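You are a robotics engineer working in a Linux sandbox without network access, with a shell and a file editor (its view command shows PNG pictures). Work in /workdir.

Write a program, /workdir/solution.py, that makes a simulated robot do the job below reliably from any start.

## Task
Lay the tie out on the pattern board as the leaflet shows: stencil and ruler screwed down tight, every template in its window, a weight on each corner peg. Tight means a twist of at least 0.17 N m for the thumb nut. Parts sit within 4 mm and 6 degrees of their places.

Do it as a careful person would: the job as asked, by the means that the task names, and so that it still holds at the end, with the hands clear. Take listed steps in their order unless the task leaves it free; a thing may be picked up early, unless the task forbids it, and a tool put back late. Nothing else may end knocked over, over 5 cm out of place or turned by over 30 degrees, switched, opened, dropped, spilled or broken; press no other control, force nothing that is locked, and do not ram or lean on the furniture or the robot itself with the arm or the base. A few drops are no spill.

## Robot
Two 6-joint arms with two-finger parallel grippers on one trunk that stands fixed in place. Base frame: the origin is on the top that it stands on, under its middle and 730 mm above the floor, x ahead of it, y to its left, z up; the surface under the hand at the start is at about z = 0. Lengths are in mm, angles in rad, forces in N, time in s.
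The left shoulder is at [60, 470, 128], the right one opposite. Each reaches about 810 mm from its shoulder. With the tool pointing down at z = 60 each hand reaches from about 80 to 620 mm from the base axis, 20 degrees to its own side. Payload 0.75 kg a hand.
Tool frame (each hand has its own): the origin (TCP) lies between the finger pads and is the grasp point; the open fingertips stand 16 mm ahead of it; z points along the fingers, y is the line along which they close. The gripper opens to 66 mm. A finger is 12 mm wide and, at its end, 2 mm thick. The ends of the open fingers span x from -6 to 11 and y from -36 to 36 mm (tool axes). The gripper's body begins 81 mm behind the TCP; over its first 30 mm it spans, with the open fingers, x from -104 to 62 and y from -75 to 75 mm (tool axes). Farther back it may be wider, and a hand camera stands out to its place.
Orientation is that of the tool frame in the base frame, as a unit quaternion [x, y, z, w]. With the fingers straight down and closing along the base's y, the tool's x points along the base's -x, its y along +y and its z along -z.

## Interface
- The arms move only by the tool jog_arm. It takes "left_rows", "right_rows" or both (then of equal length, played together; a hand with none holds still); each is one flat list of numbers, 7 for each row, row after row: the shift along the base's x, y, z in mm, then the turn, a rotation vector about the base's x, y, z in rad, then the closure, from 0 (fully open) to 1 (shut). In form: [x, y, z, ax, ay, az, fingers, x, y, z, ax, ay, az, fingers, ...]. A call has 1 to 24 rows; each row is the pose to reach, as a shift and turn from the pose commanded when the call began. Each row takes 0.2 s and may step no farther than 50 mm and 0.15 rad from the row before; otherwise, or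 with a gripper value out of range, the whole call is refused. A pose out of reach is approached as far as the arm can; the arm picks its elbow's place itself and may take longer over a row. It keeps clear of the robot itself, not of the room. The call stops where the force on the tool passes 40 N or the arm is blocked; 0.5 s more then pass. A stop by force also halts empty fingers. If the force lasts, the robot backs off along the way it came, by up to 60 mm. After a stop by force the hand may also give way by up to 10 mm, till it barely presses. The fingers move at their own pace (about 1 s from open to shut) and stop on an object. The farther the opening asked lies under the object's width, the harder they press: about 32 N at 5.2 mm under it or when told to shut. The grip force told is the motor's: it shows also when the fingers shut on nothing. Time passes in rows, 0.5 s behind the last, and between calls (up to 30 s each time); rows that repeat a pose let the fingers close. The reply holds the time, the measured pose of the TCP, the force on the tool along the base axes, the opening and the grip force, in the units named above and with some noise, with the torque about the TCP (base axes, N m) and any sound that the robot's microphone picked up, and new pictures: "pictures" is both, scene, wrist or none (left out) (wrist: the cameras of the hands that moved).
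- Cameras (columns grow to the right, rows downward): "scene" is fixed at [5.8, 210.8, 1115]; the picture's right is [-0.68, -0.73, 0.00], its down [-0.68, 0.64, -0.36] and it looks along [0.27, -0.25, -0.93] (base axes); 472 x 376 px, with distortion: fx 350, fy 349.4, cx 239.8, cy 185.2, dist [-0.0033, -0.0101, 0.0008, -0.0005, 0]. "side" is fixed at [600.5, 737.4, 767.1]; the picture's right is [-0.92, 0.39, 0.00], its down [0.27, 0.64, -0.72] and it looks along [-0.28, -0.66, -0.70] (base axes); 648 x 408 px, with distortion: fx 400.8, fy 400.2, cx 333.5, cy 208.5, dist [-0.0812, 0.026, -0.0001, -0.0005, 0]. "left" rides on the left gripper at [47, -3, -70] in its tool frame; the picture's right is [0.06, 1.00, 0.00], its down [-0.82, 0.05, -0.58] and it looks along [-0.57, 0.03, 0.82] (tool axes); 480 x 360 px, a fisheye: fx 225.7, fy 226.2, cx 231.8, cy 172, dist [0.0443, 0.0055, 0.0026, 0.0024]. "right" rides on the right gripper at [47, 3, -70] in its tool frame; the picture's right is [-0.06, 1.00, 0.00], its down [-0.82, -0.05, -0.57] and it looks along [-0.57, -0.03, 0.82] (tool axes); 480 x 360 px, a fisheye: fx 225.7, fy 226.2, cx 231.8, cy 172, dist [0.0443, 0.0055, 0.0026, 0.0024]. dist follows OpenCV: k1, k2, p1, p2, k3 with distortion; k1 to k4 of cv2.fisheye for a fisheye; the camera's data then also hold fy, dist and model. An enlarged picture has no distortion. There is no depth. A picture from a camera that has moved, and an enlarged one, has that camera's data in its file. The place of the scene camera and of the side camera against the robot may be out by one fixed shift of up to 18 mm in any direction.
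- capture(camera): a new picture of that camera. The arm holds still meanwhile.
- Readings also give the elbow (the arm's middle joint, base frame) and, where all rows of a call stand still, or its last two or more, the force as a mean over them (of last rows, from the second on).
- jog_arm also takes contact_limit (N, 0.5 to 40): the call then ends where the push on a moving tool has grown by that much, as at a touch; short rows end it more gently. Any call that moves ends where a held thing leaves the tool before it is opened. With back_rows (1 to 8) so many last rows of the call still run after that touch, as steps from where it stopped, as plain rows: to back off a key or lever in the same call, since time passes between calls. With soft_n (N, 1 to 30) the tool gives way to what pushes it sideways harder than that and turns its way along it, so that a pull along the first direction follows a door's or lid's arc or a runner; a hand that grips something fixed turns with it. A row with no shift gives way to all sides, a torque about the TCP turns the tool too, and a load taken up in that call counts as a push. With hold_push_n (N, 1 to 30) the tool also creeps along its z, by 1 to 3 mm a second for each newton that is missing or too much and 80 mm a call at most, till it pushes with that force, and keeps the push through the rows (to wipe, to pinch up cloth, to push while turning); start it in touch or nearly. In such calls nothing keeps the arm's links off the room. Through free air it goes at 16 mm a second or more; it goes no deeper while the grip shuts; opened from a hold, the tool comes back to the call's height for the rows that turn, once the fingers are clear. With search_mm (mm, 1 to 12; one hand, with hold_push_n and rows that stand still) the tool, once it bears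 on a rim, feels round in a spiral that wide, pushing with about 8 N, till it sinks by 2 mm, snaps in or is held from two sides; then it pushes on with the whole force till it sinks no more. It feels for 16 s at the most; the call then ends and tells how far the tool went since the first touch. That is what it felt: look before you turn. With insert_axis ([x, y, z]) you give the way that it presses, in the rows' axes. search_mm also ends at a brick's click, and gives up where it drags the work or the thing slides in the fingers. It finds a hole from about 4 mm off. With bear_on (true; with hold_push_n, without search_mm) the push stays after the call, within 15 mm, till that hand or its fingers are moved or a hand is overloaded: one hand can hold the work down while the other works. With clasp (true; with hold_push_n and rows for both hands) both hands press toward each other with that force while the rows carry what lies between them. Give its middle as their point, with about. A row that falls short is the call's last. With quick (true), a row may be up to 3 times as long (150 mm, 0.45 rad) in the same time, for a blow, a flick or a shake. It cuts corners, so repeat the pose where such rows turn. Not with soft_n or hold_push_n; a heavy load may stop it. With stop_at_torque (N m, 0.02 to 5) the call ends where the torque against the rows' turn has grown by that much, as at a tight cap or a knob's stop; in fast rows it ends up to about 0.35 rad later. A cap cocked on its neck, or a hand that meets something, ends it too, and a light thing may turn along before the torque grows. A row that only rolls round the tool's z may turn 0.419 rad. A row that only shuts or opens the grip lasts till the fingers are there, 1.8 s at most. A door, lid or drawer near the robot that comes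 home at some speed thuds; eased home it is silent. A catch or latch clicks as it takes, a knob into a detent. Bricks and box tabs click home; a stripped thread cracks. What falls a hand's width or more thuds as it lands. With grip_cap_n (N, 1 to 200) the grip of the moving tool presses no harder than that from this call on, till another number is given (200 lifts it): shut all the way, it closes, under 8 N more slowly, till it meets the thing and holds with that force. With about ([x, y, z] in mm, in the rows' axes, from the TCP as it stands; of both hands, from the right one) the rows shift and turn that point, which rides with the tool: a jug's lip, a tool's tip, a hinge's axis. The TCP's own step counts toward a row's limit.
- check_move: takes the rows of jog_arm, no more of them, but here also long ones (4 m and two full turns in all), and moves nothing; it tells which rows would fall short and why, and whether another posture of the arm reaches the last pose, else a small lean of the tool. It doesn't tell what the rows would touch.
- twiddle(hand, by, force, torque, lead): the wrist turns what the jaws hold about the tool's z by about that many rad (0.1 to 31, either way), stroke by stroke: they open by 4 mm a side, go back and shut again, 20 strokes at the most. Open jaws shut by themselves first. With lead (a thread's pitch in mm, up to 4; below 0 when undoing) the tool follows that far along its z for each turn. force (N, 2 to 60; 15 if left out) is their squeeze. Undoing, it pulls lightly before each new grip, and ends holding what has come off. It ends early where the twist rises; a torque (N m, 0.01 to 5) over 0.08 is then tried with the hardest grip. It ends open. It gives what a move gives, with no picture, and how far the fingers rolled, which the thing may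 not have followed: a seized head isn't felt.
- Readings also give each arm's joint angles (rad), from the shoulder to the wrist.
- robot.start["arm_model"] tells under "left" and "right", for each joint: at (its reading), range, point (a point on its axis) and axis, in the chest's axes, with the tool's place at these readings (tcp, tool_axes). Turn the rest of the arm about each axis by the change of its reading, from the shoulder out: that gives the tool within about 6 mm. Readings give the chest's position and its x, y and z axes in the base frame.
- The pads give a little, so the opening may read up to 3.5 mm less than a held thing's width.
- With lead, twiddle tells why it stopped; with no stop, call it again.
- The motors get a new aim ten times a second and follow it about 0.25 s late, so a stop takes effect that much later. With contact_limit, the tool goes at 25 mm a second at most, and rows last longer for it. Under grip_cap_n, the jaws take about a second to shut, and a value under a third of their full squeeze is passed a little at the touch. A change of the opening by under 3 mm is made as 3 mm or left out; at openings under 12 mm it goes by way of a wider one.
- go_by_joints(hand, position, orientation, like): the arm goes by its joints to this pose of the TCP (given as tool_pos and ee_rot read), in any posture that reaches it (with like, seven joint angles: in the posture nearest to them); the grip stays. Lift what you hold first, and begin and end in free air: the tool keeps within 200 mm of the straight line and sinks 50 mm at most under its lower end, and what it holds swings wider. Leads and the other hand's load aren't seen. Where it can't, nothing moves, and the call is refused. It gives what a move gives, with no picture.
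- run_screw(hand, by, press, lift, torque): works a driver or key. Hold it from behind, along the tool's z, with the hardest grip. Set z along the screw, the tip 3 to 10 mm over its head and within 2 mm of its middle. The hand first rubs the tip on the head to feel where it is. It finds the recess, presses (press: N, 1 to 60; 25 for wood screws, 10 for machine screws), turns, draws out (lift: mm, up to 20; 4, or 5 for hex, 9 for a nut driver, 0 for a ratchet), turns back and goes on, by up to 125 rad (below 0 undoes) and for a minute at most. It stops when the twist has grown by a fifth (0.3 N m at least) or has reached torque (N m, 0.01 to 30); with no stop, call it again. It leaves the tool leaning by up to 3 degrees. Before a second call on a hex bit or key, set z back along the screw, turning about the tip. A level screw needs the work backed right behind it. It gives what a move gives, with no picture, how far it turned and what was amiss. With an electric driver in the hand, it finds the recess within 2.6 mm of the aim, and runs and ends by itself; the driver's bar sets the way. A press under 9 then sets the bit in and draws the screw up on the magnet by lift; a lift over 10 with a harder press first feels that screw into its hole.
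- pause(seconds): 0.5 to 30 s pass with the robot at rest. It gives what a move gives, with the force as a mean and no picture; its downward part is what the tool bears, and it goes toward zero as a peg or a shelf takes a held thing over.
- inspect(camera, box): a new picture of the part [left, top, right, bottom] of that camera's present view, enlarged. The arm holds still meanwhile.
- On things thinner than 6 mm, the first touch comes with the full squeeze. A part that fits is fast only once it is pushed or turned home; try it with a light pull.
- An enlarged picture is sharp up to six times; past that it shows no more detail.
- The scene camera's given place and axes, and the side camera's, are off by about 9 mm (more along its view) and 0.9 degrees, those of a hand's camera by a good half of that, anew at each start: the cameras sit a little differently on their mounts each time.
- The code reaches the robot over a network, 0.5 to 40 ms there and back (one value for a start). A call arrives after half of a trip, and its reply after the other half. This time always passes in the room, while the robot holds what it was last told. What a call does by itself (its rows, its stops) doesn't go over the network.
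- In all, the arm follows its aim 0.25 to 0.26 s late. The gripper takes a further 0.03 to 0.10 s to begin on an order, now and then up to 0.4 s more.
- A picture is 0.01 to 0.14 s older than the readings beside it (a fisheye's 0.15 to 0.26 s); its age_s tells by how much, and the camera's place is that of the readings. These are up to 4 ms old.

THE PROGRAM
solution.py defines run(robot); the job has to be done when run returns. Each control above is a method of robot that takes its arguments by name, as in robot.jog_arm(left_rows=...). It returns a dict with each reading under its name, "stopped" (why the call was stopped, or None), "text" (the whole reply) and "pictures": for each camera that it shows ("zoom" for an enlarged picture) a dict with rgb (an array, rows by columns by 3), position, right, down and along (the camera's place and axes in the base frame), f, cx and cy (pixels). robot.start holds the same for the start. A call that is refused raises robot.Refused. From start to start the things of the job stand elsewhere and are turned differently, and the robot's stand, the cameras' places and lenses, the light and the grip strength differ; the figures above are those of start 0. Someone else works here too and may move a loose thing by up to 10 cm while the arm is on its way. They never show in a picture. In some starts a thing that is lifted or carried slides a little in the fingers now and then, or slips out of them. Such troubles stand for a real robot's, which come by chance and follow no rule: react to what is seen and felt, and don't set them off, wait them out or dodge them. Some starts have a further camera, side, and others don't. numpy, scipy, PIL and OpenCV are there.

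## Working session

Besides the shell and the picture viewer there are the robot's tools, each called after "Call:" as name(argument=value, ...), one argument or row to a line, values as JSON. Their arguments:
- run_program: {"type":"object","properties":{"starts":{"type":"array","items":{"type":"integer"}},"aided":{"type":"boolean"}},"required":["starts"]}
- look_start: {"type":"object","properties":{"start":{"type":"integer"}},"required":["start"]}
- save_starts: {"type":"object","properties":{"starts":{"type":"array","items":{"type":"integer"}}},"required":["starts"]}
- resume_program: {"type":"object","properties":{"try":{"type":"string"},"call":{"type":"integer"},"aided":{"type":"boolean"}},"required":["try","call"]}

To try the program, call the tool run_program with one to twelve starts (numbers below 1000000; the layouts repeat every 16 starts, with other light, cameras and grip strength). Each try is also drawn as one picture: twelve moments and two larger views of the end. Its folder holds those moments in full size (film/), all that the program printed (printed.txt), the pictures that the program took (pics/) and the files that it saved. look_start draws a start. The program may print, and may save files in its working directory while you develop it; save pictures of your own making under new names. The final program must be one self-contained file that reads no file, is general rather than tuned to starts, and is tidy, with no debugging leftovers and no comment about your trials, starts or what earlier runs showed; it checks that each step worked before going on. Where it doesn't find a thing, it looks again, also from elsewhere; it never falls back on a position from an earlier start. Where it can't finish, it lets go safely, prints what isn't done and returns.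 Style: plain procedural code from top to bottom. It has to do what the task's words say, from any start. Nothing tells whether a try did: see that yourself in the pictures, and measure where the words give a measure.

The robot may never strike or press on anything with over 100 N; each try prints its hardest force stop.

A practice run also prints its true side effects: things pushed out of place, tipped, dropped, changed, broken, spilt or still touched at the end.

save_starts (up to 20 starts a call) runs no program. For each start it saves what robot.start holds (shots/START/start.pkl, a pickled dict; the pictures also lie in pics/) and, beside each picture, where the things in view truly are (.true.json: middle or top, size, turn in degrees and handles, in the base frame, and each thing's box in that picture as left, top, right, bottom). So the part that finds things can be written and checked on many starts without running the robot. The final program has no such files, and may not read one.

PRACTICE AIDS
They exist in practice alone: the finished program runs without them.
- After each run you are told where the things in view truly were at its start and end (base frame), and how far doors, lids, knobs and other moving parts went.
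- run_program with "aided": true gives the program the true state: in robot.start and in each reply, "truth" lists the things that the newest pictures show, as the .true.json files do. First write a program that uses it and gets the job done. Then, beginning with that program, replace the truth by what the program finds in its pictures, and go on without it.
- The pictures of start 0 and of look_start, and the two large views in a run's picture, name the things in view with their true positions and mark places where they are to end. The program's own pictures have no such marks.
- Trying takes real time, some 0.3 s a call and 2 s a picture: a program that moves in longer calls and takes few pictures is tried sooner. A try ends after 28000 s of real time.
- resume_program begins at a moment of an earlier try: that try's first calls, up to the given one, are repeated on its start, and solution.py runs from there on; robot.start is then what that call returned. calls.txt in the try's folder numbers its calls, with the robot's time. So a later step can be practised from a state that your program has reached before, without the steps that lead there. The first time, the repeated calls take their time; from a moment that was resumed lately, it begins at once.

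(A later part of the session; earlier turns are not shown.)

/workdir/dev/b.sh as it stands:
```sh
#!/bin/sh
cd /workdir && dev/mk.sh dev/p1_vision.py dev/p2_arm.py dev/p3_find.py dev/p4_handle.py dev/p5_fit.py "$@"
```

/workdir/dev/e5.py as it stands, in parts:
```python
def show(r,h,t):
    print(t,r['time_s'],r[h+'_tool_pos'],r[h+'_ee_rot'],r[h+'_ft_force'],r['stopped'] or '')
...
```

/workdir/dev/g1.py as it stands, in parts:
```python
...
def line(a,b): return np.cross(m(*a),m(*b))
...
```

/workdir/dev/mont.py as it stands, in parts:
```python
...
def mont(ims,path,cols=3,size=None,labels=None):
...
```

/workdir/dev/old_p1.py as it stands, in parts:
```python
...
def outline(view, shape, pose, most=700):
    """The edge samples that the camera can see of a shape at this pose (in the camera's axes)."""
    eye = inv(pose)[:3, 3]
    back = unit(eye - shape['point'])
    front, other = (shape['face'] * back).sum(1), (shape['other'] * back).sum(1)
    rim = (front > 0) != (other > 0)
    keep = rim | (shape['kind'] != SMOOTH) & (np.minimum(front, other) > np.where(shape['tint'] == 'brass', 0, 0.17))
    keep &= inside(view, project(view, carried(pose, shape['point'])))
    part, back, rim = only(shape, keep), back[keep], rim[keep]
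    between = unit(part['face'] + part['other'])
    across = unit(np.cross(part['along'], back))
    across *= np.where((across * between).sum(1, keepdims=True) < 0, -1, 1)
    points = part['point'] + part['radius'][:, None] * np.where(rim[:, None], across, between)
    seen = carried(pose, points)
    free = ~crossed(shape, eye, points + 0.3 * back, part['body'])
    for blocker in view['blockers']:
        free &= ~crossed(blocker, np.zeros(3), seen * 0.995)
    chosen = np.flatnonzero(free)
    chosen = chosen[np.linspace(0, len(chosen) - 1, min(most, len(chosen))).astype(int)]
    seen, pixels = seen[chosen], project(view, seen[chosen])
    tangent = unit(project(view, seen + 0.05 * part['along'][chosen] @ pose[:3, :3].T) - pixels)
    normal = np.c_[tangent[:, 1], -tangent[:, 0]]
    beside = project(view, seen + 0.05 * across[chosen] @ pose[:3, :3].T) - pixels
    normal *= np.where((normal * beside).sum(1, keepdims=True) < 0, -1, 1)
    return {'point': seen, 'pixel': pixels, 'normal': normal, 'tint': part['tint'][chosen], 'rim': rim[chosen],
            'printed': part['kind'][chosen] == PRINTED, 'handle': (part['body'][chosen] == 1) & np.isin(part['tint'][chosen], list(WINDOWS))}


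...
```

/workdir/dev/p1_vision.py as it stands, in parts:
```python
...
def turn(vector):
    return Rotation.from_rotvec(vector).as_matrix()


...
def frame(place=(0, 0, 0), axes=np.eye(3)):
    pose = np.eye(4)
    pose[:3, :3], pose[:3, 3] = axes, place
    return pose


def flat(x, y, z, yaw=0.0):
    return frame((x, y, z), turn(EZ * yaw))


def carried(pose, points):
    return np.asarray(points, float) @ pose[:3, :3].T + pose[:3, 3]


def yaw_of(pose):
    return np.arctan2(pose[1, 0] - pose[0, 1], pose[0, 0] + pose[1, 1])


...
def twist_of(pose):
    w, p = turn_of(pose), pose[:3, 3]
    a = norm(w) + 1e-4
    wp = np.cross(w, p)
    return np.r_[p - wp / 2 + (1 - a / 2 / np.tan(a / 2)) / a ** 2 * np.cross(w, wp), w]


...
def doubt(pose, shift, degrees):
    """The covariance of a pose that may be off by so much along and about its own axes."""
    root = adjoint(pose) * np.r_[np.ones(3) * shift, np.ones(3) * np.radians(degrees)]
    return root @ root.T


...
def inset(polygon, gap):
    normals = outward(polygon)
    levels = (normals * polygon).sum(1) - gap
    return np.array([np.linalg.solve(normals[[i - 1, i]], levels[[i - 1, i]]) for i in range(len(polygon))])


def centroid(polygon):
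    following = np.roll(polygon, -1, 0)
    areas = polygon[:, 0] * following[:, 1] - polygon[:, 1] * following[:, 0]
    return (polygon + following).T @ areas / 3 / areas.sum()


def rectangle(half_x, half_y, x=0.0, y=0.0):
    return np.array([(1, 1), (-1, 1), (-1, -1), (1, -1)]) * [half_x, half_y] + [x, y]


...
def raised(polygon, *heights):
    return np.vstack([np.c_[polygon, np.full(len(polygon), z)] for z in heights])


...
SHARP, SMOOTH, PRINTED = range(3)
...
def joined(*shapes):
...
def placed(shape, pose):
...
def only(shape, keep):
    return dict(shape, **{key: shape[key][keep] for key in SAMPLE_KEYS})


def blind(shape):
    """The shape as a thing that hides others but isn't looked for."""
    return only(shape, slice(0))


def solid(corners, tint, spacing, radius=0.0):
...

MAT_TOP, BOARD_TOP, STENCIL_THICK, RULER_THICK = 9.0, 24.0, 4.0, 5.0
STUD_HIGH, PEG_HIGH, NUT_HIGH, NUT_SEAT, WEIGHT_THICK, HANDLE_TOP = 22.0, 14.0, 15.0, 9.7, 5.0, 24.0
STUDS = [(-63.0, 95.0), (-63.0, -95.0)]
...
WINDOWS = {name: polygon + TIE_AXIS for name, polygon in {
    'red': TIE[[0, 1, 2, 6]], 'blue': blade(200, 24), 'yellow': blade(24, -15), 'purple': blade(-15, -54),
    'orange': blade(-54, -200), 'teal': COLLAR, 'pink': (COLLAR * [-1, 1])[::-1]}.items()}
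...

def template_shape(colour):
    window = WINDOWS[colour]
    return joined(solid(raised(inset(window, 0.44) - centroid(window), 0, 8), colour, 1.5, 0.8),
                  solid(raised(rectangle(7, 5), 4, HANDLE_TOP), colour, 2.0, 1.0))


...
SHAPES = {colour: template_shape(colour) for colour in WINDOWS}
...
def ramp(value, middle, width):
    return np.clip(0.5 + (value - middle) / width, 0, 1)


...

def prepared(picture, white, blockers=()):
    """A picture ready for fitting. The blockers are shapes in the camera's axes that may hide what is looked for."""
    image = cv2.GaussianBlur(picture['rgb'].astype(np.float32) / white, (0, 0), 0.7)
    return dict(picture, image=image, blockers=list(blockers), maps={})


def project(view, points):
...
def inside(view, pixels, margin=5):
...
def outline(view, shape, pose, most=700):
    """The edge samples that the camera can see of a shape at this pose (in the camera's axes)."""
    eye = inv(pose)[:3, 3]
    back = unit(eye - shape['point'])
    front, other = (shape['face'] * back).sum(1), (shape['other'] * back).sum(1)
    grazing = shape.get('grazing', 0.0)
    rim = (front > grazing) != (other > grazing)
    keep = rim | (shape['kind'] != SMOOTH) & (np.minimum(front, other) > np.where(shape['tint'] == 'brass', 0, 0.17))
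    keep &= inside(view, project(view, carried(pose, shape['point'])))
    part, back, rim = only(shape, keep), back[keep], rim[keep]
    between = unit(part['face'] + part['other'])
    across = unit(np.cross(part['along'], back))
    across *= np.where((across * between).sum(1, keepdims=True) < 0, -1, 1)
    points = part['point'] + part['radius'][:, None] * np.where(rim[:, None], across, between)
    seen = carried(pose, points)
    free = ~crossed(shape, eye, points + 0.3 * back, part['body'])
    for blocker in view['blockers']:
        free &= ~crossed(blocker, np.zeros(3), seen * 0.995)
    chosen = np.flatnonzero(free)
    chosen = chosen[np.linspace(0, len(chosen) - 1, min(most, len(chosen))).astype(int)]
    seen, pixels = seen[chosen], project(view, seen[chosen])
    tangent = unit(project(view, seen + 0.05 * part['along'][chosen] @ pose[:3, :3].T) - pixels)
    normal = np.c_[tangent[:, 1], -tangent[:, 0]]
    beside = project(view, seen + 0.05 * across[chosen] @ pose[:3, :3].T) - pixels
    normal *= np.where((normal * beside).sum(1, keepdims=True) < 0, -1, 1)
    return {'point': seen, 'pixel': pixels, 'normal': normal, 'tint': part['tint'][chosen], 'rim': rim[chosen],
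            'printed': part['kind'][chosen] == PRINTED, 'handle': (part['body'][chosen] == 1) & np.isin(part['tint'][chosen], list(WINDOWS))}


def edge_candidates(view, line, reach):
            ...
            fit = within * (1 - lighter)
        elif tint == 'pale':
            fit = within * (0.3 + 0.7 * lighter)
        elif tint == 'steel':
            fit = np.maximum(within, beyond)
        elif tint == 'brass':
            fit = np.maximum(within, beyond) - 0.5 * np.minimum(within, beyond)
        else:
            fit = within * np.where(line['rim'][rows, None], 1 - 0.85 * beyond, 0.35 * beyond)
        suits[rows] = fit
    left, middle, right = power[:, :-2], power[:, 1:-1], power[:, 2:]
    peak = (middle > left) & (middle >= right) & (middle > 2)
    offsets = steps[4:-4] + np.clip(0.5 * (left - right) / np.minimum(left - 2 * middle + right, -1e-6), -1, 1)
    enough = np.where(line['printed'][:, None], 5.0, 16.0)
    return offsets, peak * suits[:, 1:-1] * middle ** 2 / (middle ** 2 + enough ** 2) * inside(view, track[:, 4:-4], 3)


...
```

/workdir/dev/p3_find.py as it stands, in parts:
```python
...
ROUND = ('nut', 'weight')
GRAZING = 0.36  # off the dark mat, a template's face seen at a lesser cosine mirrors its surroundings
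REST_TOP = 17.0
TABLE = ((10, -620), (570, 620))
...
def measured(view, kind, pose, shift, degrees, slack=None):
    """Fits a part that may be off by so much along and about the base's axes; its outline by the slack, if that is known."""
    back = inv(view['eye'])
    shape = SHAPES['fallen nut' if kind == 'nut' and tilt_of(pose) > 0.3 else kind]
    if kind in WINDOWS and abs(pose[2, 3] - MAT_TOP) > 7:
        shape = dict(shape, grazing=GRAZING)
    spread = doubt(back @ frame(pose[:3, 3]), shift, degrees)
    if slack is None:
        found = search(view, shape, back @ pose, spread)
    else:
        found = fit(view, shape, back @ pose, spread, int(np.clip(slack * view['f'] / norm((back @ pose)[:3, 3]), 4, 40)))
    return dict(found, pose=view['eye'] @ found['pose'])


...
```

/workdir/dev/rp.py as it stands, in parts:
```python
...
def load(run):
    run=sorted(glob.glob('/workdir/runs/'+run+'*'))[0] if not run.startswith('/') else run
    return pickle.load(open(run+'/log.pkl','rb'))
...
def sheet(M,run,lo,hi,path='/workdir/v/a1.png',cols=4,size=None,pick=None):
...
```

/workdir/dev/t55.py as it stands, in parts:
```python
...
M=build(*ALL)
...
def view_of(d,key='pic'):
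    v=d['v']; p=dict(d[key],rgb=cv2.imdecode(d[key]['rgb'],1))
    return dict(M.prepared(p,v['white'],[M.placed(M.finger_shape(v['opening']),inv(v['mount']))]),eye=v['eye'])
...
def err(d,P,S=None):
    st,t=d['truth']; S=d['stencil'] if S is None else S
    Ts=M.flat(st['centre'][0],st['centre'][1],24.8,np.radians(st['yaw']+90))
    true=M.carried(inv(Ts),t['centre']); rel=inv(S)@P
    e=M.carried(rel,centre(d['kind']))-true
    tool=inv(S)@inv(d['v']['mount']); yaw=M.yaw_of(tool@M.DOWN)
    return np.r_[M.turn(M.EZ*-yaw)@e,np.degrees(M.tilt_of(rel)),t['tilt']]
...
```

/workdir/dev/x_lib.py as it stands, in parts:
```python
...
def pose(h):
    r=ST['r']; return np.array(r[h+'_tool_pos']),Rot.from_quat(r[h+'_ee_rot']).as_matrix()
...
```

View /workdir/v/a1.png

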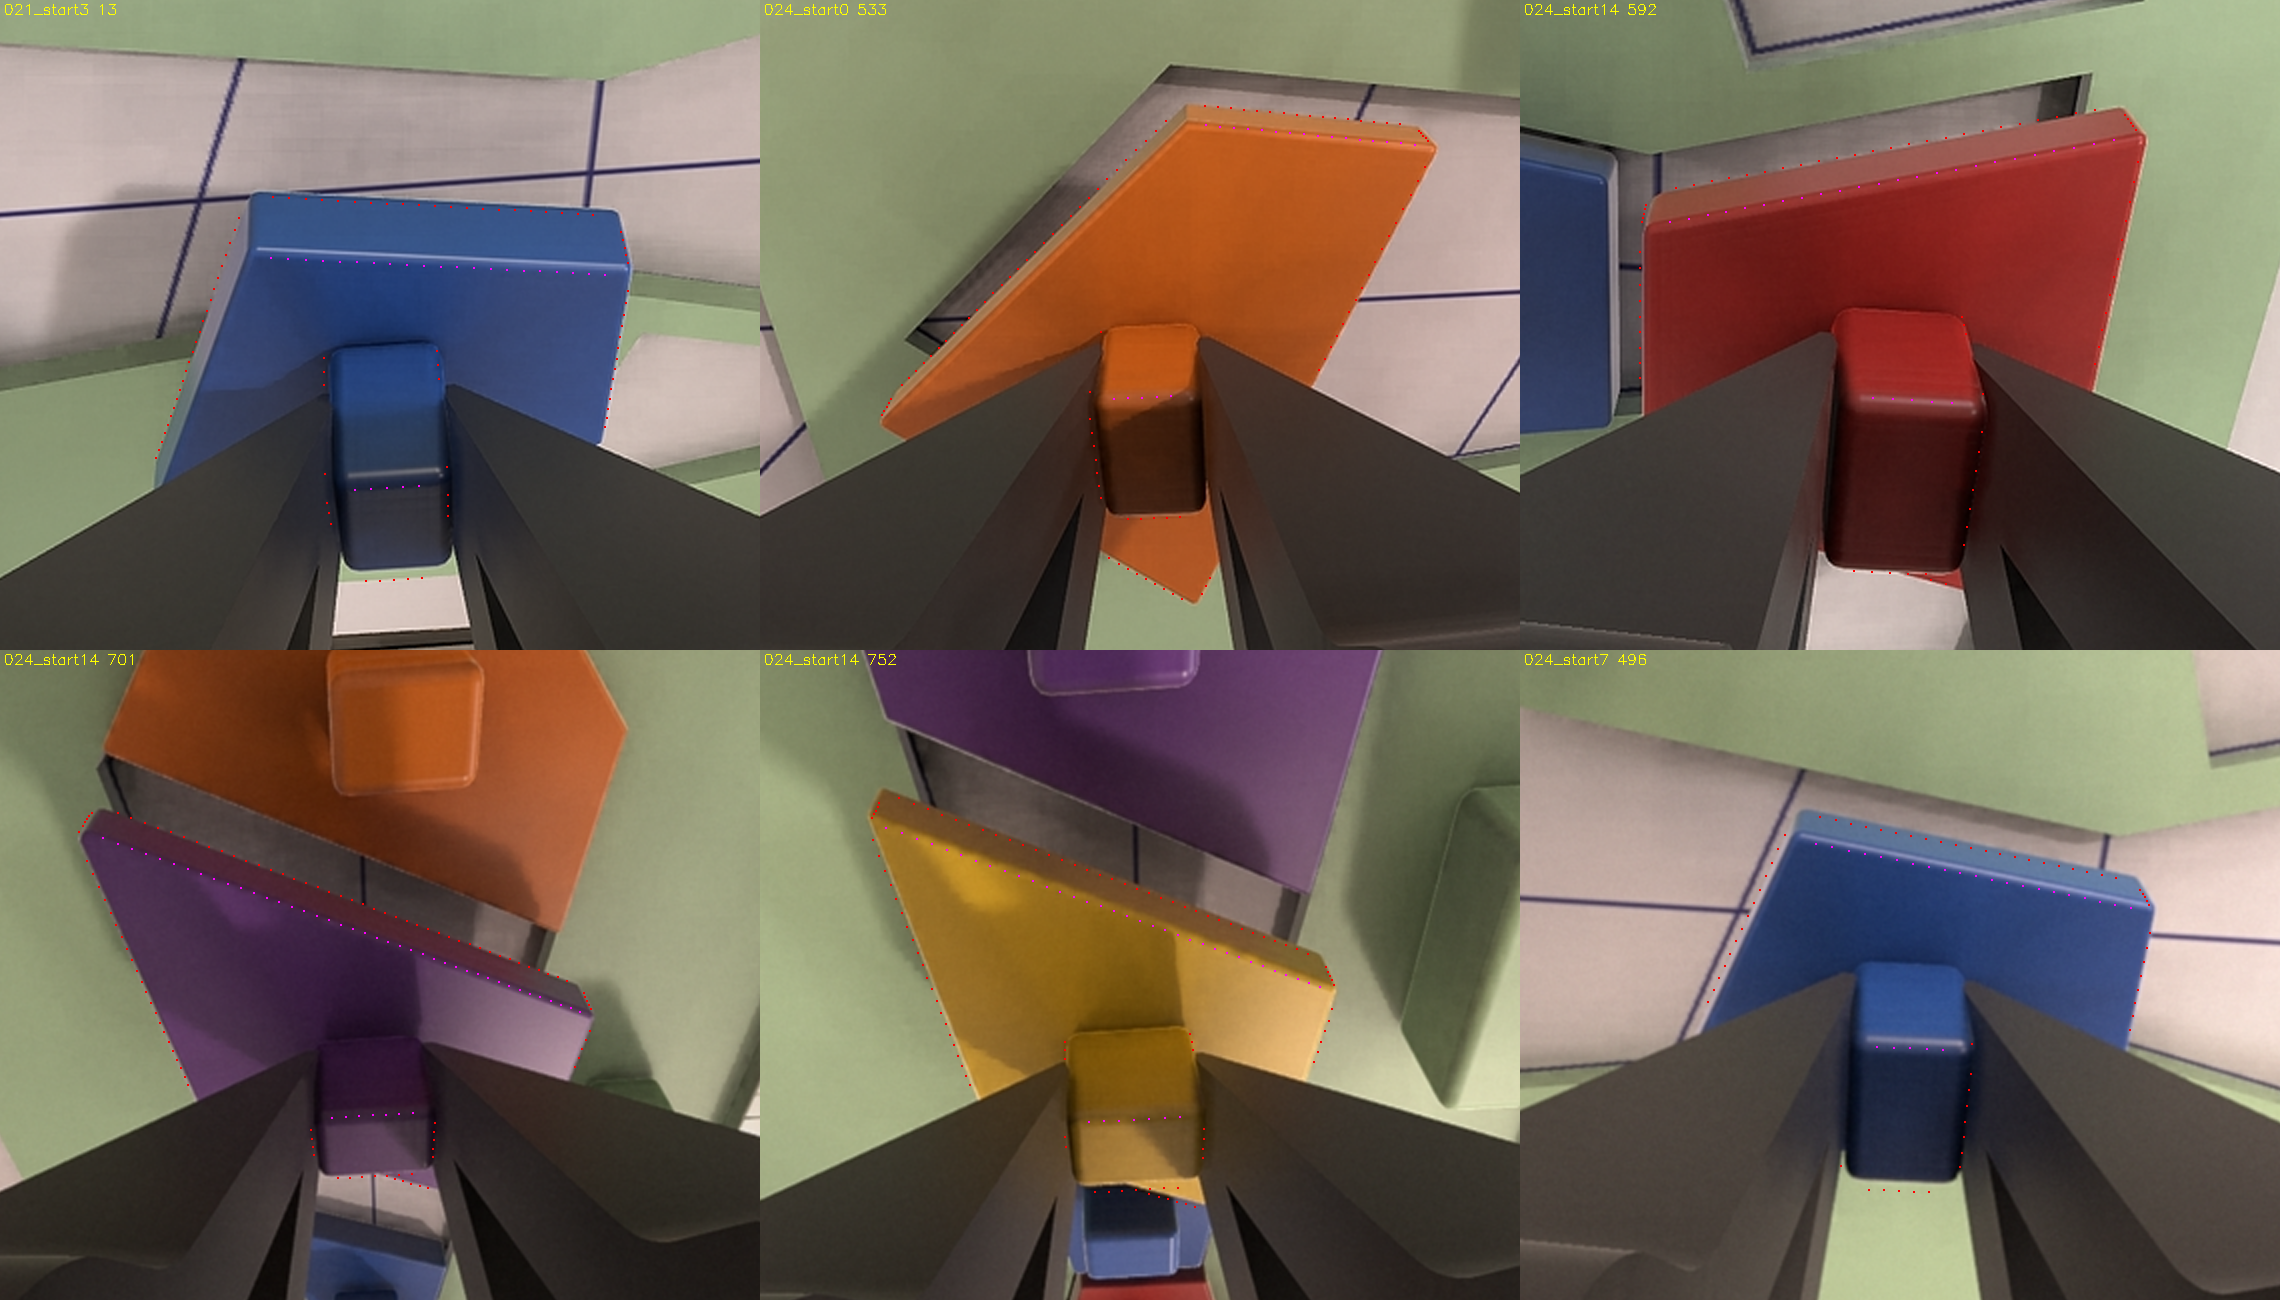

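```bash
cd /workdir; cp dev/p1_vision.py dev/old3_p1.py; cp dev/p3_find.py dev/old3_p3.py; cp dev/p4_handle.py dev/old3_p4.py; cp dev/p5_fit.py dev/old3_p5.py
python3 - <<'E'
import re
p='dev/p1_vision.py'; s=open(p).read()
s=s.replace("""    grazing = shape.get('grazing', 0.0)
    rim = (front > grazing) != (other > grazing)
    keep = rim | (shape['kind'] != SMOOTH) & (np.minimum(front, other) > np.where(shape['tint'] == 'brass', 0, 0.17))
    keep &= inside(view, project(view, carried(pose, shape['point'])))
    part, back, rim = only(shape, keep), back[keep], rim[keep]
""","""    rim = (front > 0) != (other > 0)
    slant = np.where(rim, np.maximum(front, other), np.minimum(front, other))
    glossy = np.isin(shape['tint'], ['brass', *WINDOWS])
    keep = rim | (shape['kind'] != SMOOTH) & (slant > np.where(glossy, 0, 0.17))
    keep &= inside(view, project(view, carried(pose, shape['point'])))
    part, back, rim, mirror = only(shape, keep), back[keep], rim[keep], (glossy * (1 - ramp(slant, 0.5, 0.3)))[keep]
""")
s=s.replace("""'rim': rim[chosen],
""","""'rim': rim[chosen],
            'mirror': mirror[chosen],
""")
s=s.replace("""            fit = within * np.where(line['rim'][rows, None], 1 - 0.85 * beyond, 0.35 * beyond)
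""","""            mirror = line['mirror'][rows, None]
            fit = np.where(line['rim'][rows, None], (within + 0.6 * mirror * (1 - within)) * (1 - 0.85 * beyond),
                           within * (0.4 * beyond + 0.8 * mirror * (1 - beyond)))
""")
s=s.replace("""def template_shape(colour):
    window = WINDOWS[colour]
    return joined(solid(raised(inset(window, 0.44) - centroid(window), 0, 8), colour, 1.5, 0.8),
                  solid(raised(rectangle(7, 5), 4, HANDLE_TOP), colour, 2.0, 1.0))""","""def template_shape(colour, a=0.44, b=0.8, c=0.0, d=1.0, e=0.0):
    window = WINDOWS[colour]
    return joined(solid(raised(inset(window, a) - centroid(window), 0, 8), colour, 1.5, b),
                  solid(raised(rectangle(7 - c, 5 - c), 4, HANDLE_TOP - e), colour, 0.8, d))""")
open(p,'w').write(s)
p='dev/p3_find.py'; s=open(p).read()
s=s.replace("""    if kind in WINDOWS and abs(pose[2, 3] - MAT_TOP) > 7:
        shape = dict(shape, grazing=GRAZING)
""","").replace("GRAZING = 0.36  # off the dark mat, a template's face seen at a lesser cosine mirrors its surroundings\n","")
open(p,'w').write(s)
E
cat > dev/t57.py <<'E'
from t55 import *
def hold_fit(w,d,shape,sig=((1.2,.7,2.5),(1,3.5,1)),lam=0.008):
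    mount=d['v']['mount']; P=inv(mount)@d['pick']; g=inv(mount)@M.frame((M.PAD_X,0,M.TIP-5))
    spread=M.doubt(g,*sig); best=None
    for z in (0,2.5,5,8):
      for pitch in (0,-.12,.12):
        f=M.fit(w,shape,P,spread,8,g@M.frame((0,0,z),M.turn(M.EY*pitch))@inv(g)@P)
        t=M.twist_of(f['pose']@inv(P)); f['score']=f['merit']-lam*t@inv(spread)@t
        if best is None or f['score']>best['score']: best=f
    tw=M.twist_of(inv(g)@best['pose']@inv(P)@g); tw[3:]*=57.3
    return best,tw
if __name__=='__main__':
  ims=[];lab=[];E=[]
  par=[float(a) for a in sys.argv[1:]]
  for d in D:
    w=view_of(d); shape=M.template_shape(d['kind'],*par); f,tw=hold_fit(w,d,shape)
    e=err(d,f['pose']) if d['truth'] else None
    if e is not None: E.append(e)
    print(d['run'][2:],d['i'],d['kind'],int(d['first']),'%.2f %.2f'%(f['share'],f['merit']),tw.round(1),'' if e is None else e.round(1))
    ims.append(show(M,w,[(shape,f['pose'])])[:400]); lab.append('%s %d'%(d['run'],d['i']))
  E=np.array(E); print(E.mean(0),E.std(0))
  pickle.dump((ims,lab),open('/tmp/ims.pkl','wb'))
E
time python3 dev/t57.py 0.6 0.8 0.1
```

```text
1_start3 13 blue 1 0.85 0.44 [ 0.4 -0.   0.9 -1.4  0.7  0.2] [-0.5 -1.6 -0.1  2.   0. ]
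1_start3 74 red 1 1.00 0.49 [ 1.3 -0.  -1.1 -1.5 -1.3 -0.5] [0.4 0.6 0.1 0.2 2. ]
1_start3 143 orange 1 0.99 0.47 [ 0.9  0.5 -0.5 -0.6 -0.8  0.5] [-0.7 -0.8  0.7  1.7  1. ]
1_start3 176 purple 1 1.00 0.46 [ 0.2  0.  -0.4 -1.3  0.2 -0.1] [-0.3 -0.4  0.3  1.4  0. ]
1_start3 246 yellow 1 0.97 0.60 [ 1.2  0.3 -0.6 -0.4 -2.3  0.2] [1.2 0.2 0.9 3.5 2. ]
1_start3 306 teal 1 0.98 0.46 [ 1.8  0.4 -2.  -0.7 -3.4 -0.1] [-0.4  0.3  1.6  4.2  1. ]
1_start3 356 pink 1 1.00 0.41 [ 0.5  0.8 -1.3  2.5  2.2  0. ] [-0.1  0.6  1.   5.1  2. ]
4_start0 456 blue 1 0.92 0.50 [-0.1  0.4  0.1 -0.4 -1.   0. ] [-0.8 -0.6 -0.1  1.1  0. ]
4_start0 481 red 1 1.00 0.37 [ 0.2  0.4 -0.2  0.8 -0.3  0.5] 
4_start0 504 red 1 0.98 0.36 [ 1.6 -0.  -2.3 -0.7 -2.3 -0.4] [ 0.4 -0.5  1.6  2.5  0. ]
4_start0 533 orange 1 1.00 0.44 [ 0.4  0.1 -0.1 -1.8 -0.9  0.3] [-1.3 -0.8  0.5  1.9  0. ]
4_start0 556 purple 1 0.96 0.45 [ 0.2  0.4  3.8 -0.   0.1  0.3] [0.3 1.1 0.3 0.2 0. ]
4_start0 590 yellow 1 0.83 0.45 [ 0.5  0.4  0.4 -0.3 -1.4  0.2] [ 0.1 -0.8 -0.7  1.6  0. ]
4_start0 619 teal 1 1.00 0.49 [ 0.4  0.4  3.9  0.1 -0.9  0.2] 
4_start0 642 teal 1 1.00 0.43 [ 0.5 -0.4 -1.3 -2.4  2.6 -0.8] [ 0.  -1.5  0.7  3.4  0. ]
4_start0 674 pink 1 0.89 0.42 [ 0.3  0.1  0.5  0.3 -2.2  0.7] [ 3.3 -3.   2.8  2.   1. ]
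4_start0 715 pink 0 0.47 0.32 [ 0.4  0.2  0.3  0.4 -1.1  0.7] [ 0.1 -0.5 -0.4  1.2  1. ]
4_start14 448 blue 1 1.00 0.50 [ 0.4  0.3  2.1 -0.1 -1.8  0.1] 
4_start14 472 blue 1 0.97 0.43 [ 0.6 -0.1 -0.8 -1.7 -1.8 -0.7] [-0.1 -0.1  0.5  3.   0. ]
4_start14 508 blue 1 0.55 0.29 [-0.1 -0.2 -1.6 -1.6 -3.4 -0.3] [-2.1 -1.7  0.8  4.   3. ]
4_start14 569 red 1 1.00 0.48 [ 0.6  0.2  0.1  0.3 -1.3  0.3] 
4_start14 592 red 1 1.00 0.34 [ 0.5  0.2 -0.8 -0.3 -1.2 -0. ] [ 0.2 -0.4  1.5  1.1  0. ]
4_start14 620 red 0 0.91 0.36 [ 0.6  0.3 -0.6  0.5  1.3 -0.2] [-1.  -0.4  0.2  1.9  1. ]
4_start14 655 orange 1 0.90 0.54 [ 0.2  0.   0.1  0.7 -1.4  0.3] [-0.1  1.   1.   1.6  1. ]
4_start14 701 purple 1 0.82 0.42 [ 0.1  0.2  0.3  0.5 -0.8 -0.2] [-0.2  1.8  1.   0.8  0. ]
4_start14 752 yellow 1 0.80 0.40 [ 0.6  0.2  0.6  0.1 -1.4 -0.3] [-0.9  1.1  1.2  1.2  0. ]
4_start14 807 teal 1 1.00 0.54 [ 1.2  0.2 -0.1  1.3 -2.9 -0.7] 
4_start14 829 teal 1 0.78 0.41 [ 0.5 -0.2 -0.9 -1.8 -0.9 -0.4] [-0.5  0.   0.4  1.6  0. ]
4_start14 857 pink 1 0.85 0.38 [ 0.2  0.2  3.   0.5 -1.4  0.3] 
4_start14 882 pink 1 0.91 0.38 [ 1.2 -0.1  0.9 -0.6 -1.3 -0.2] [-0.7 -0.4  2.3  1.   0. ]
4_start14 907 pink 0 0.91 0.42 [ 1.2 -0.2  0.9 -1.2 -1.3 -0.3] [-1.2 -0.6  1.4  1.3  0. ]
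4_start14 935 pink 0 0.91 0.42 [ 1.2 -0.2  1.  -1.2 -1.4 -0.3] [-1.4 -0.6  2.   1.9  0. ]
4_start14 964 pink 0 0.89 0.41 [ 1.1 -0.1  1.1 -0.4 -1.3 -0.2] [-1.1 -0.6  2.   0.9  0. ]
4_start14 1000 pink 0 0.93 0.40 [ 1.2 -0.2  0.7 -1.  -1.7 -0.3] [-1.7 -0.5  1.5  2.8  1. ]
4_start14 1031 pink 0 0.98 0.38 [ 1.3 -0.2  1.1 -0.9 -1.9 -0.4] 
4_start14 1050 pink 1 0.93 0.41 [-0.   0.3  0.   0.3  0.8  0. ] [-0.1 -0.6  0.4  0.8  0. ]
4_start7 474 blue 1 0.93 0.49 [-0.   0.4  0.4  0.2 -1.1  0.2] 
4_start7 496 blue 1 0.98 0.50 [ 0.6 -0.2  0.3 -2.8 -1.2 -1. ] [-0.3  0.4  0.5  2.8  0. ]
4_start7 522 red 1 0.98 0.36 [ 0.2  0.5  0.8  0.2 -1.1  0.1] 
4_start7 547 red 1 0.98 0.43 [ 0.7  0.2 -0.4 -0.5 -1.4 -0.1] [-0.5  0.6  0.9  1.6  0. ]
4_start7 586 orange 1 1.00 0.51 [ 0.6  0.4  0.4 -0.1 -0.9  0.3] [-0.4 -0.5  1.2  0.7  0. ]
4_start7 610 purple 1 0.97 0.48 [-1.4  0.4  2.5 -1.6  2.2 -0.4] [-0.6  1.1 -0.   2.6  4. ]
4_start7 652 purple 0 0.74 0.42 [-1.4  0.4  2.4 -0.7  2.3 -0.4] [-0.7  0.9  0.6  7.5  8. ]
4_start7 685 purple 0 0.50 0.38 [-1.5  0.4  2.5 -0.6  2.4 -0.3] [0.6 0.7 0.2 7.9 9. ]
4_start7 719 purple 0 0.70 0.43 [-1.3  0.4  2.2 -0.6  2.  -0.4] [-0.8  0.3 -0.7  8.   9. ]
4_start7 756 purple 0 0.82 0.45 [-1.5  0.4  2.4 -0.7  0.5 -0.6] [-0.8  1.  -0.3  7.1  8. ]
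4_start7 801 purple 0 0.95 0.47 [-1.   0.4  1.5  0.1 -1.6 -0.7] 
4_start7 820 purple 1 0.97 0.42 [ 0.4  0.3  1.1 -0.2 -1.  -0.2] [ 2.4 -0.1  0.8  1.1  0. ]
4_start7 850 purple 0 0.76 0.41 [ 0.3  0.3  1.2  0.3 -0.9 -0.2] [ 1.1 -0.  -0.4  1.   0. ]
4_start7 889 purple 0 0.83 0.40 [ 0.3  0.3  1.1  0.7 -0.5 -0.2] [-0.6  0.9 -0.6  1.4  1. ]
4_start7 926 yellow 1 0.74 0.36 [ 0.6  0.4 -0.  -0.5 -2.  -0.3] [ 0.5 -0.3  0.2  2.   0. ]
4_start7 951 teal 1 1.00 0.50 [ 0.   0.5  0.9 -0.1 -0.9  0.2] 
4_start7 974 teal 1 0.91 0.44 [ 0.9  0.1 -0.7 -0.  -1.5 -0.4] [-0.5 -1.1  1.2  1.7  0. ]
4_start7 1009 teal 0 1.00 0.44 [ 0.9  0.1 -0.7 -0.  -1.5 -0.3] [-1.3 -0.8  1.3  7.4  6. ]
4_start7 1034 teal 0 0.76 0.39 [ 0.8  0.1 -0.5  0.3 -1.3 -0.1] [-0.7 -0.6 -0.1  6.7  6. ]
4_start7 1074 teal 0 1.00 0.46 [ 0.8  0.2 -0.5  0.2 -1.1 -0.2] [-0.9 -1.8  2.4  7.3  6. ]
4_start7 1106 teal 0 1.00 0.45 [ 0.8  0.2 -0.5  0.2 -1.1 -0.2] [-0.6 -0.5  0.8  6.7  6. ]
4_start7 1142 teal 0 1.00 0.38 [ 0.3  0.4  0.4 -0.9 -0.9 -0.6] 
4_start7 1164 teal 1 1.00 0.40 [ 0.8  0.1 -0.4  0.  -1.5 -0.6] [ 0.3 -0.3  2.   1.8  1. ]
4_start7 1190 teal 0 1.00 0.44 [ 0.8  0.3 -0.5  0.8 -2.2 -0.3] [-0.2 -0.3  1.1  1.7  0. ]
4_start7 1227 teal 0 0.96 0.44 [ 0.9  0.  -0.4 -0.2 -1.4  0. ] [-0.6 -0.7  1.1  7.5  8. ]
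4_start7 1260 teal 0 1.00 0.44 [ 0.7  0.1 -0.3 -0.7 -2.4 -0.5] [-0.  -0.6  1.7  6.3  7. ]
4_start7 1286 teal 0 1.00 0.44 [ 0.7  0.2 -0.3  0.  -2.4 -0.4] [ 0.  -0.9  0.5  6.1  7. ]
4_start7 1315 teal 0 0.98 0.42 [ 0.8  0.3 -0.6 -0.4 -3.1 -0.8] 
4_start7 1337 teal 1 1.00 0.52 [ 0.7  0.2 -0.2  0.2 -1.4 -0.1] [-0.5 -1.1  3.6  1.4  0. ]
4_start7 1360 teal 0 1.00 0.47 [ 0.6  0.1 -0.2  0.1 -1.6 -0.2] [-1.2 -0.2  1.5  1.   1. ]
4_start7 1390 teal 0 0.96 0.44 [ 0.6  0.2 -0.2  0.  -1.3 -0.2] [-1.3 -1.2  2.   1.   0. ]
4_start7 1418 pink 1 1.00 0.34 [ 0.4  0.5 -0.8  0.2  0.2  0.4] 
4_start7 1446 pink 1 0.92 0.41 [-0.   0.4  1.  -1.5 -0.1 -0.5] [0.9 0.7 0.1 1.6 0. ]
[-0.29 -0.25  0.86  2.87  1.87] [0.91 0.87 0.89 2.34 2.86]
real	0m5.861s
user	0m5.926s
sys	0m0.096s
```

```bash
cd /workdir; cat > dev/t58.py <<'E'
from t55 import *
sheet(M,'024_start7',0,0,pick=(973,1008,1073,1336,925,1445,585,546),cols=4)
E
python3 dev/t58.py && echo ok
```

```text
ok
```

View /workdir/v/a1.png

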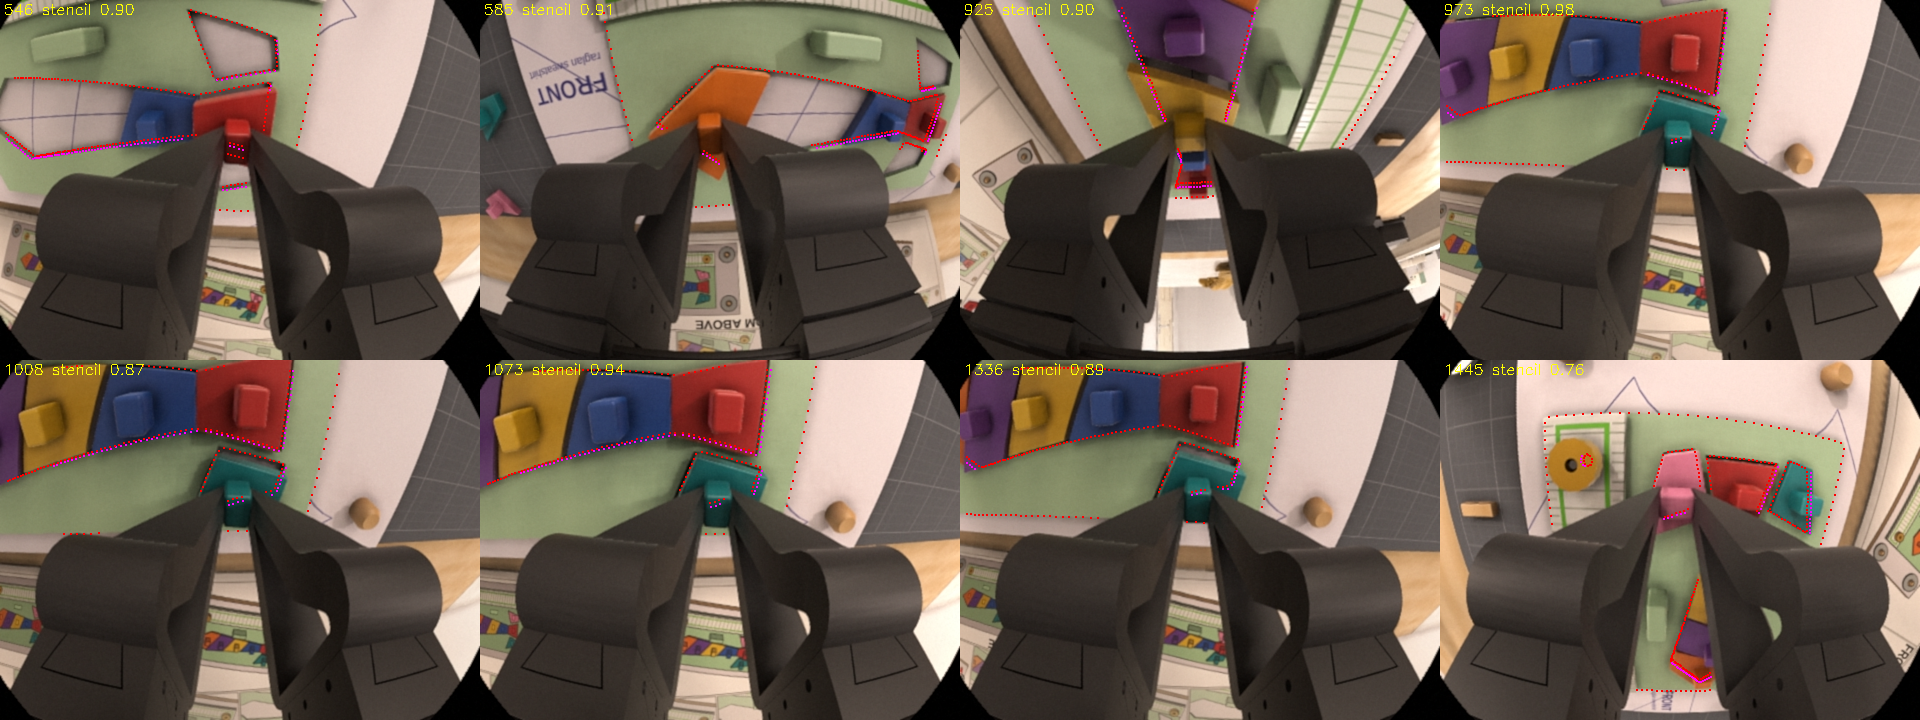

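```bash
cd /workdir; python3 - <<'E'
p='dev/p1_vision.py'; s=open(p).read()
s=s.replace("""MAT_TOP, BOARD_TOP, STENCIL_THICK, RULER_THICK = 9.0, 24.0, 4.0, 5.0
STUD_HIGH, PEG_HIGH, NUT_HIGH, NUT_SEAT, WEIGHT_THICK, HANDLE_TOP = 22.0, 14.0, 15.0, 9.7, 5.0, 24.0""","""MAT_TOP, BOARD_TOP, STENCIL_THICK, RULER_THICK = 9.0, 24.8, 4.0, 5.0
STUD_HIGH, PEG_HIGH, NUT_HIGH, NUT_SEAT, WEIGHT_THICK, HANDLE_TOP = 21.2, 13.2, 15.0, 9.0, 5.0, 24.0""")
open(p,'w').write(s)
E
cat > dev/t59.py <<'E'
from t57 import *
ORDER=('blue', 'red', 'orange', 'purple', 'yellow', 'teal', 'pink')
def assembly(kind,board,temps=True):
    sh=[M.SHAPES['stencil'],M.blind(M.placed(M.SHAPES['ruler'],M.flat(-63,0,4)))]
    sh+=[M.blind(M.placed(M.SHAPES['nut'],M.flat(*a,9))) for a in M.STUDS]
    for k in ORDER[:ORDER.index(kind)]:
        t=M.placed(M.template_shape(k,.52,.8,.05),M.flat(*M.centroid(M.WINDOWS[k]),0)); sh.append(t if temps else M.blind(t))
    if board: sh.append(M.SHAPES['board'])
    return M.joined(*sh)
if __name__=='__main__':
  R={}
  for d in D:
    if not d['truth']: continue
    w=view_of(d); shape=M.template_shape(d['kind'],.52,.8,.05); f,tw=hold_fit(w,d,shape,((1.2,.7,2.5),(.7,3,.7)))
    wide=view_of(d,'wide'); bl=[M.placed(shape,f['pose'])]
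    w['blockers']+=bl; wide['blockers']+=bl
    R.setdefault('old',[]).append(err(d,f['pose'])); out=[]
    for name,board,temps in (('st',0,0),('temps',0,1),('all',1,1)):
        A=assembly(d['kind'],board,temps); S=d['stencil']; eye=d['v']['eye']
        # level prior
        B=eye@S; B=M.flat(*B[:2,3],24.0,M.yaw_of(B)); S=inv(eye)@B
        at=inv(eye)@M.frame((eye@f['pose'])[:3,3])
        sp=M.doubt(at,(2,2,.8),(.25,.25,.7))
        a=M.fit(wide,A,S,sp,8); R.setdefault(name+' wide',[]).append(err(d,f['pose'],a['pose']))
        sp2=inv(inv(sp)+a['told'])+M.doubt(at,.3,.1)
        b=M.fit(w,A,a['pose'],sp2,6); R.setdefault(name+' zoom',[]).append(err(d,f['pose'],b['pose']))
        out+=['%.2f %3d %.2f %3d'%(a['share'],a['count'],b['share'],b['count']),R[name+' zoom'][-1][:3].round(1)]
    print(d['run'][2:],d['i'],d['kind'],*out[2:])
  for k,E in R.items(): E=np.array(E); print(k,E.mean(0)[:3],E.std(0)[:3])
E
time python3 dev/t59.py
```

```text
1_start3 13 blue 0.92 342 0.94 126 [-0.5 -1.1 -0.9] 0.79 544 0.66 139 [-1.2 -2.1 -0. ]
1_start3 74 red 0.63 191 0.40  56 [ 0.2  0.3 -1.4] 0.59 305 0.26  42 [ 0.1 -0.3  1.5]
1_start3 143 orange 0.79 521 1.00  76 [-0.7 -1.1 -0.1] 0.75 503 0.69  83 [-0.8 -1.  -0.1]
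1_start3 176 purple 0.67 429 0.57 196 [-0.5 -1.7 -0.2] 0.64 423 0.52 203 [-0.6 -1.6 -0.1]
1_start3 246 yellow 0.54 349 0.40 102 [ 0.5 -0.3  1. ] 0.58 372 0.38  99 [ 0.4 -0.3  1.1]
1_start3 306 teal 0.73 370 0.59 135 [0.1 0.4 0.3] 0.73 431 0.53 141 [-0.   0.6  0.6]
1_start3 356 pink 0.76 428 0.45  92 [-0.   0.8  0.5] 0.72 419 0.55  97 [0.  0.2 1.6]
4_start0 456 blue 0.85 100 0.85  83 [-0.8 -1.3 -0.4] 0.74 180 0.67 109 [-0.5 -0.  -0.5]
4_start0 504 red 0.72 314 0.66  87 [0.3 0.1 1.1] 0.64 396 0.62  97 [0.1 0.1 1.5]
4_start0 533 orange 0.76 452 0.97  70 [-1.2 -1.  -0.4] 0.73 486 0.75  82 [-1.4 -1.   0.4]
4_start0 556 purple 0.65 402 0.54 235 [-0.2  0.8  0.2] 0.69 472 0.52 241 [-0.2  0.9  0.3]
4_start0 590 yellow 0.66 335 0.54 252 [-1.  -0.   0.4] 0.67 381 0.53 252 [-1.  -0.   0.2]
4_start0 642 teal 0.60 377 0.51  93 [ 0.3 -0.5 -1.8] 0.58 372 0.49  98 [ 0.1 -0.5 -1.4]
4_start0 674 pink 0.66 430 0.42  87 [ 3.4 -2.8  2.7] 0.66 431 0.47 107 [ 2.5 -2.5  3.7]
4_start0 715 pink 0.60 384 0.38  54 [ 0.4 -1.4 -0.9] 0.65 404 0.45  63 [-0.4 -1.1 -0.1]
4_start14 472 blue 0.91 223 0.69  51 [ 0.3 -0.6  0.8] 0.75 381 0.62  91 [ 0.8 -0.5  1.5]
4_start14 508 blue 0.90 207 0.70  49 [-2.4 -1.  -3. ] 0.76 366 0.61  87 [-1.8 -0.9 -2.2]
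4_start14 592 red 0.67 282 0.58  75 [-0.1  1.4 -0.8] 0.64 366 0.41  43 [-0.1 -0.6  0.7]
4_start14 620 red 0.61 211 0.74  48 [-1.  -0.5 -1.1] 0.62 300 0.50  42 [-0.8 -0.6 -1. ]
4_start14 655 orange 0.75 402 0.88  80 [-0.6  1.   2.8] 0.73 462 0.63 104 [-0.6  1.   2.8]
4_start14 701 purple 0.66 396 0.57 328 [0.4 1.1 0.2] 0.68 433 0.55 335 [0.4 1.1 0.3]
4_start14 752 yellow 0.57 269 0.44 216 [-0.3  0.4  0.5] 0.61 318 0.43 213 [-0.3  0.5  0.6]
4_start14 829 teal 0.48 317 0.37  61 [-0.4 -1.1  1.2] 0.50 326 0.32  58 [-0.3 -1.   0.9]
4_start14 882 pink 0.63 433 0.43  86 [ 0.  -0.8  0.6] 0.68 453 0.40  83 [ 0.  -0.7  0.4]
4_start14 907 pink 0.66 442 0.36  59 [-0.4 -0.9 -0.5] 0.70 462 0.35  58 [-0.4 -0.8 -0.6]
4_start14 935 pink 0.67 425 0.31  64 [-0.6 -0.8  0.1] 0.72 475 0.30  64 [-0.6 -0.8  0.1]
4_start14 964 pink 0.67 442 0.30  64 [-0.6 -0.8  0.2] 0.69 456 0.29  64 [-0.6 -0.8  0.1]
4_start14 1000 pink 0.70 381 0.38  59 [-1.1 -0.7 -0.3] 0.73 410 0.36  58 [-1.  -0.7 -0.4]
4_start14 1050 pink 0.66 454 0.46 108 [ 0.1 -0.8 -0.5] 0.72 483 0.46 108 [ 0.1 -0.7 -0.8]
4_start7 496 blue 0.82 228 1.00  84 [-0.3  0.9 -0.5] 0.66 313 0.96 126 [-0.5  0.5  0.1]
4_start7 547 red 0.73 263 0.63  67 [-0.5 -0.2  0.1] 0.68 356 0.71  90 [-0.4 -0.3  0.2]
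4_start7 586 orange 0.80 468 1.00  55 [-0.6 -0.9  0.6] 0.78 518 0.89  74 [-0.5 -0.9  0.5]
4_start7 610 purple 0.65 465 0.46 275 [-0.6  0.9 -0.1] 0.66 467 0.45 287 [-0.6  1.   0. ]
4_start7 652 purple 0.73 470 0.57 249 [-0.4  0.7  0.7] 0.72 466 0.57 271 [-0.4  0.7  0.7]
4_start7 685 purple 0.67 427 0.42 166 [ 0.5  0.2 -0.3] 0.68 446 0.43 172 [ 0.5  0.2 -0.2]
4_start7 719 purple 0.74 489 0.60 274 [ 0.2  0.5 -0.2] 0.74 489 0.60 295 [ 0.2  0.6 -0.2]
4_start7 756 purple 0.76 508 0.59 269 [0.  1.1 0.1] 0.75 500 0.60 297 [0.1 1.2 0.1]
4_start7 820 purple 0.67 434 0.47 246 [0.7 0.3 1. ] 0.68 485 0.50 275 [0.8 0.3 1.1]
4_start7 850 purple 0.66 452 0.43 177 [ 1.1 -0.  -0.3] 0.67 468 0.46 204 [ 1.   0.1 -0.2]
4_start7 889 purple 0.73 519 0.44 191 [ 0.5  0.6 -0.8] 0.72 510 0.43 200 [ 0.5  0.6 -0.8]
4_start7 926 yellow 0.58 294 0.49 227 [-1.5  0.   1.4] 0.64 353 0.50 224 [-1.5  0.1  1.5]
4_start7 974 teal 0.53 333 0.44  84 [-0.6 -0.  -0.9] 0.54 341 0.31  62 [-0.7 -0.2 -0.3]
4_start7 1009 teal 0.44 295 0.33  52 [-0.8  1.5 -0.2] 0.47 330 0.33  54 [-0.8  1.4 -0.1]
4_start7 1034 teal 0.40 245 0.28  42 [-0.5  0.2 -2. ] 0.53 318 0.43  69 [-1.2  0.   0.4]
4_start7 1074 teal 0.48 322 0.40  62 [-0.9  1.1  0.4] 0.57 355 0.33  64 [-0.9 -0.1 -0.6]
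4_start7 1106 teal 0.42 259 0.36  58 [-0.9 -0.3  0. ] 0.49 304 0.37  65 [-1.  -0.3  0.2]
4_start7 1164 teal 0.75 373 0.58  89 [ 0.5 -0.8  0.9] 0.71 435 0.52  91 [ 0.4 -0.7  1.2]
4_start7 1190 teal 0.74 338 0.83  96 [-0.1 -0.6  0.1] 0.71 421 0.73  93 [-0.1 -0.6  0.2]
4_start7 1227 teal 0.77 355 0.85  75 [ 0.3 -0.6 -3.3] 0.70 422 0.61  68 [-1.2 -0.2 -3.9]
4_start7 1260 teal 0.68 345 0.52  84 [-1.7 -0.8  0.4] 0.69 428 0.44  73 [-1.7 -0.8  0.6]
4_start7 1286 teal 0.67 345 0.48  81 [-1.5 -0.7 -0.4] 0.67 429 0.42  73 [-1.5 -0.7 -0.1]
4_start7 1337 teal 0.55 343 0.42  72 [-0.1  0.8  0. ] 0.56 351 0.38  79 [-0.7  0.1  2.5]
4_start7 1360 teal 0.56 349 0.37  64 [-0.5  0.2 -0.6] 0.56 353 0.35  66 [-0.5  0.2 -0.4]
4_start7 1390 teal 0.51 325 0.32  53 [-0.8  0.1 -0.9] 0.53 346 0.32  61 [-0.9  0.1 -0.7]
4_start7 1446 pink 0.67 376 0.65  78 [ 1.2  0.8 -0.7] 0.59 356 0.55  78 [ 0.9  0.6 -0.1]
old [ 0.01 -0.21  0.25] [0.9  0.87 1.01]
st wide [-0.02 -0.21  0.15] [0.93 0.9  1.07]
st zoom [-0.12 -0.34 -0.19] [0.94 0.89 1.02]
temps wide [-0.06  0.08 -0.04] [0.94 0.83 1.11]
temps zoom [-0.25 -0.15 -0.09] [0.84 0.87 1.07]
all wide [-0.12  0.05  0.32] [0.88 0.77 1.06]
all zoom [-0.34 -0.21  0.23] [0.77 0.78 1.13]
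real	0m17.481s
user	0m17.822s
sys	0m0.159s
```

```bash
cd /workdir; cat > dev/t60.py <<'E'
from t59 import *
ims=[];lab=[]
for d in D:
  if (d['run'][4:],d['i']) in (('start0',674),('start14',508),('start7',1227),('start14',655)):
    L=load(d['run']); 
    for j in range(d['i']-2,d['i']+2): 
        r=L[j]['r']; print(j,L[j]['name'],r['time_s'],r[d['v']['hand']+'_tool_pos'],[p.get('age_s') for p in r['pictures'].values()],[(t['centre'],t['tilt']) for t in r.get('truth') or [] if t['name']==d['truth'][1]['name']])
    w=view_of(d); shape=M.template_shape(d['kind'],.52,.8,.05); f,tw=hold_fit(w,d,shape,((1.2,.7,2.5),(.7,3,.7)))
    wide=view_of(d,'wide'); bl=[M.placed(shape,f['pose'])]
    ims.append(show(M,w,[(shape,f['pose'])]))
    w['blockers']+=bl; wide['blockers']+=bl
    A=assembly(d['kind'],1,1); S=d['stencil']; eye=d['v']['eye']
    B=eye@S; B=M.flat(*B[:2,3],24.0,M.yaw_of(B)); S=inv(eye)@B
    at=inv(eye)@M.frame((eye@f['pose'])[:3,3]); sp=M.doubt(at,(2,2,.8),(.25,.25,.7))
    a=M.fit(wide,A,S,sp,8); sp2=inv(inv(sp)+a['told'])+M.doubt(at,.3,.1); b=M.fit(w,A,a['pose'],sp2,6)
    ims+=[show(M,wide,[(A,a['pose'])]),show(M,w,[(A,b['pose'])])]; lab+=[d['i']]*3
mont(ims,'v/a1.png',3,None,lab)
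E
python3 dev/t60.py
```

```text
672 jog_arm 1004.1 [373.1, 76.3, 68.2] [] [([377.0, 69.0, 50.0], 1), ([452.0, 72.0, 37.0], 0)]Traceback (most recent call last):
  File "/workdir/dev/t60.py", line 7, in <module>
    r=L[j]['r']; print(j,L[j]['name'],r['time_s'],r[d['v']['hand']+'_tool_pos'],[p.get('age_s') for p in r['pictures'].values()],[(t['centre'],t['tilt']) for t in r.get('truth') or [] if t['name']==d['truth'][1]['name']])
                                      ~^^^^^^^^^^
KeyError: 'time_s'
```

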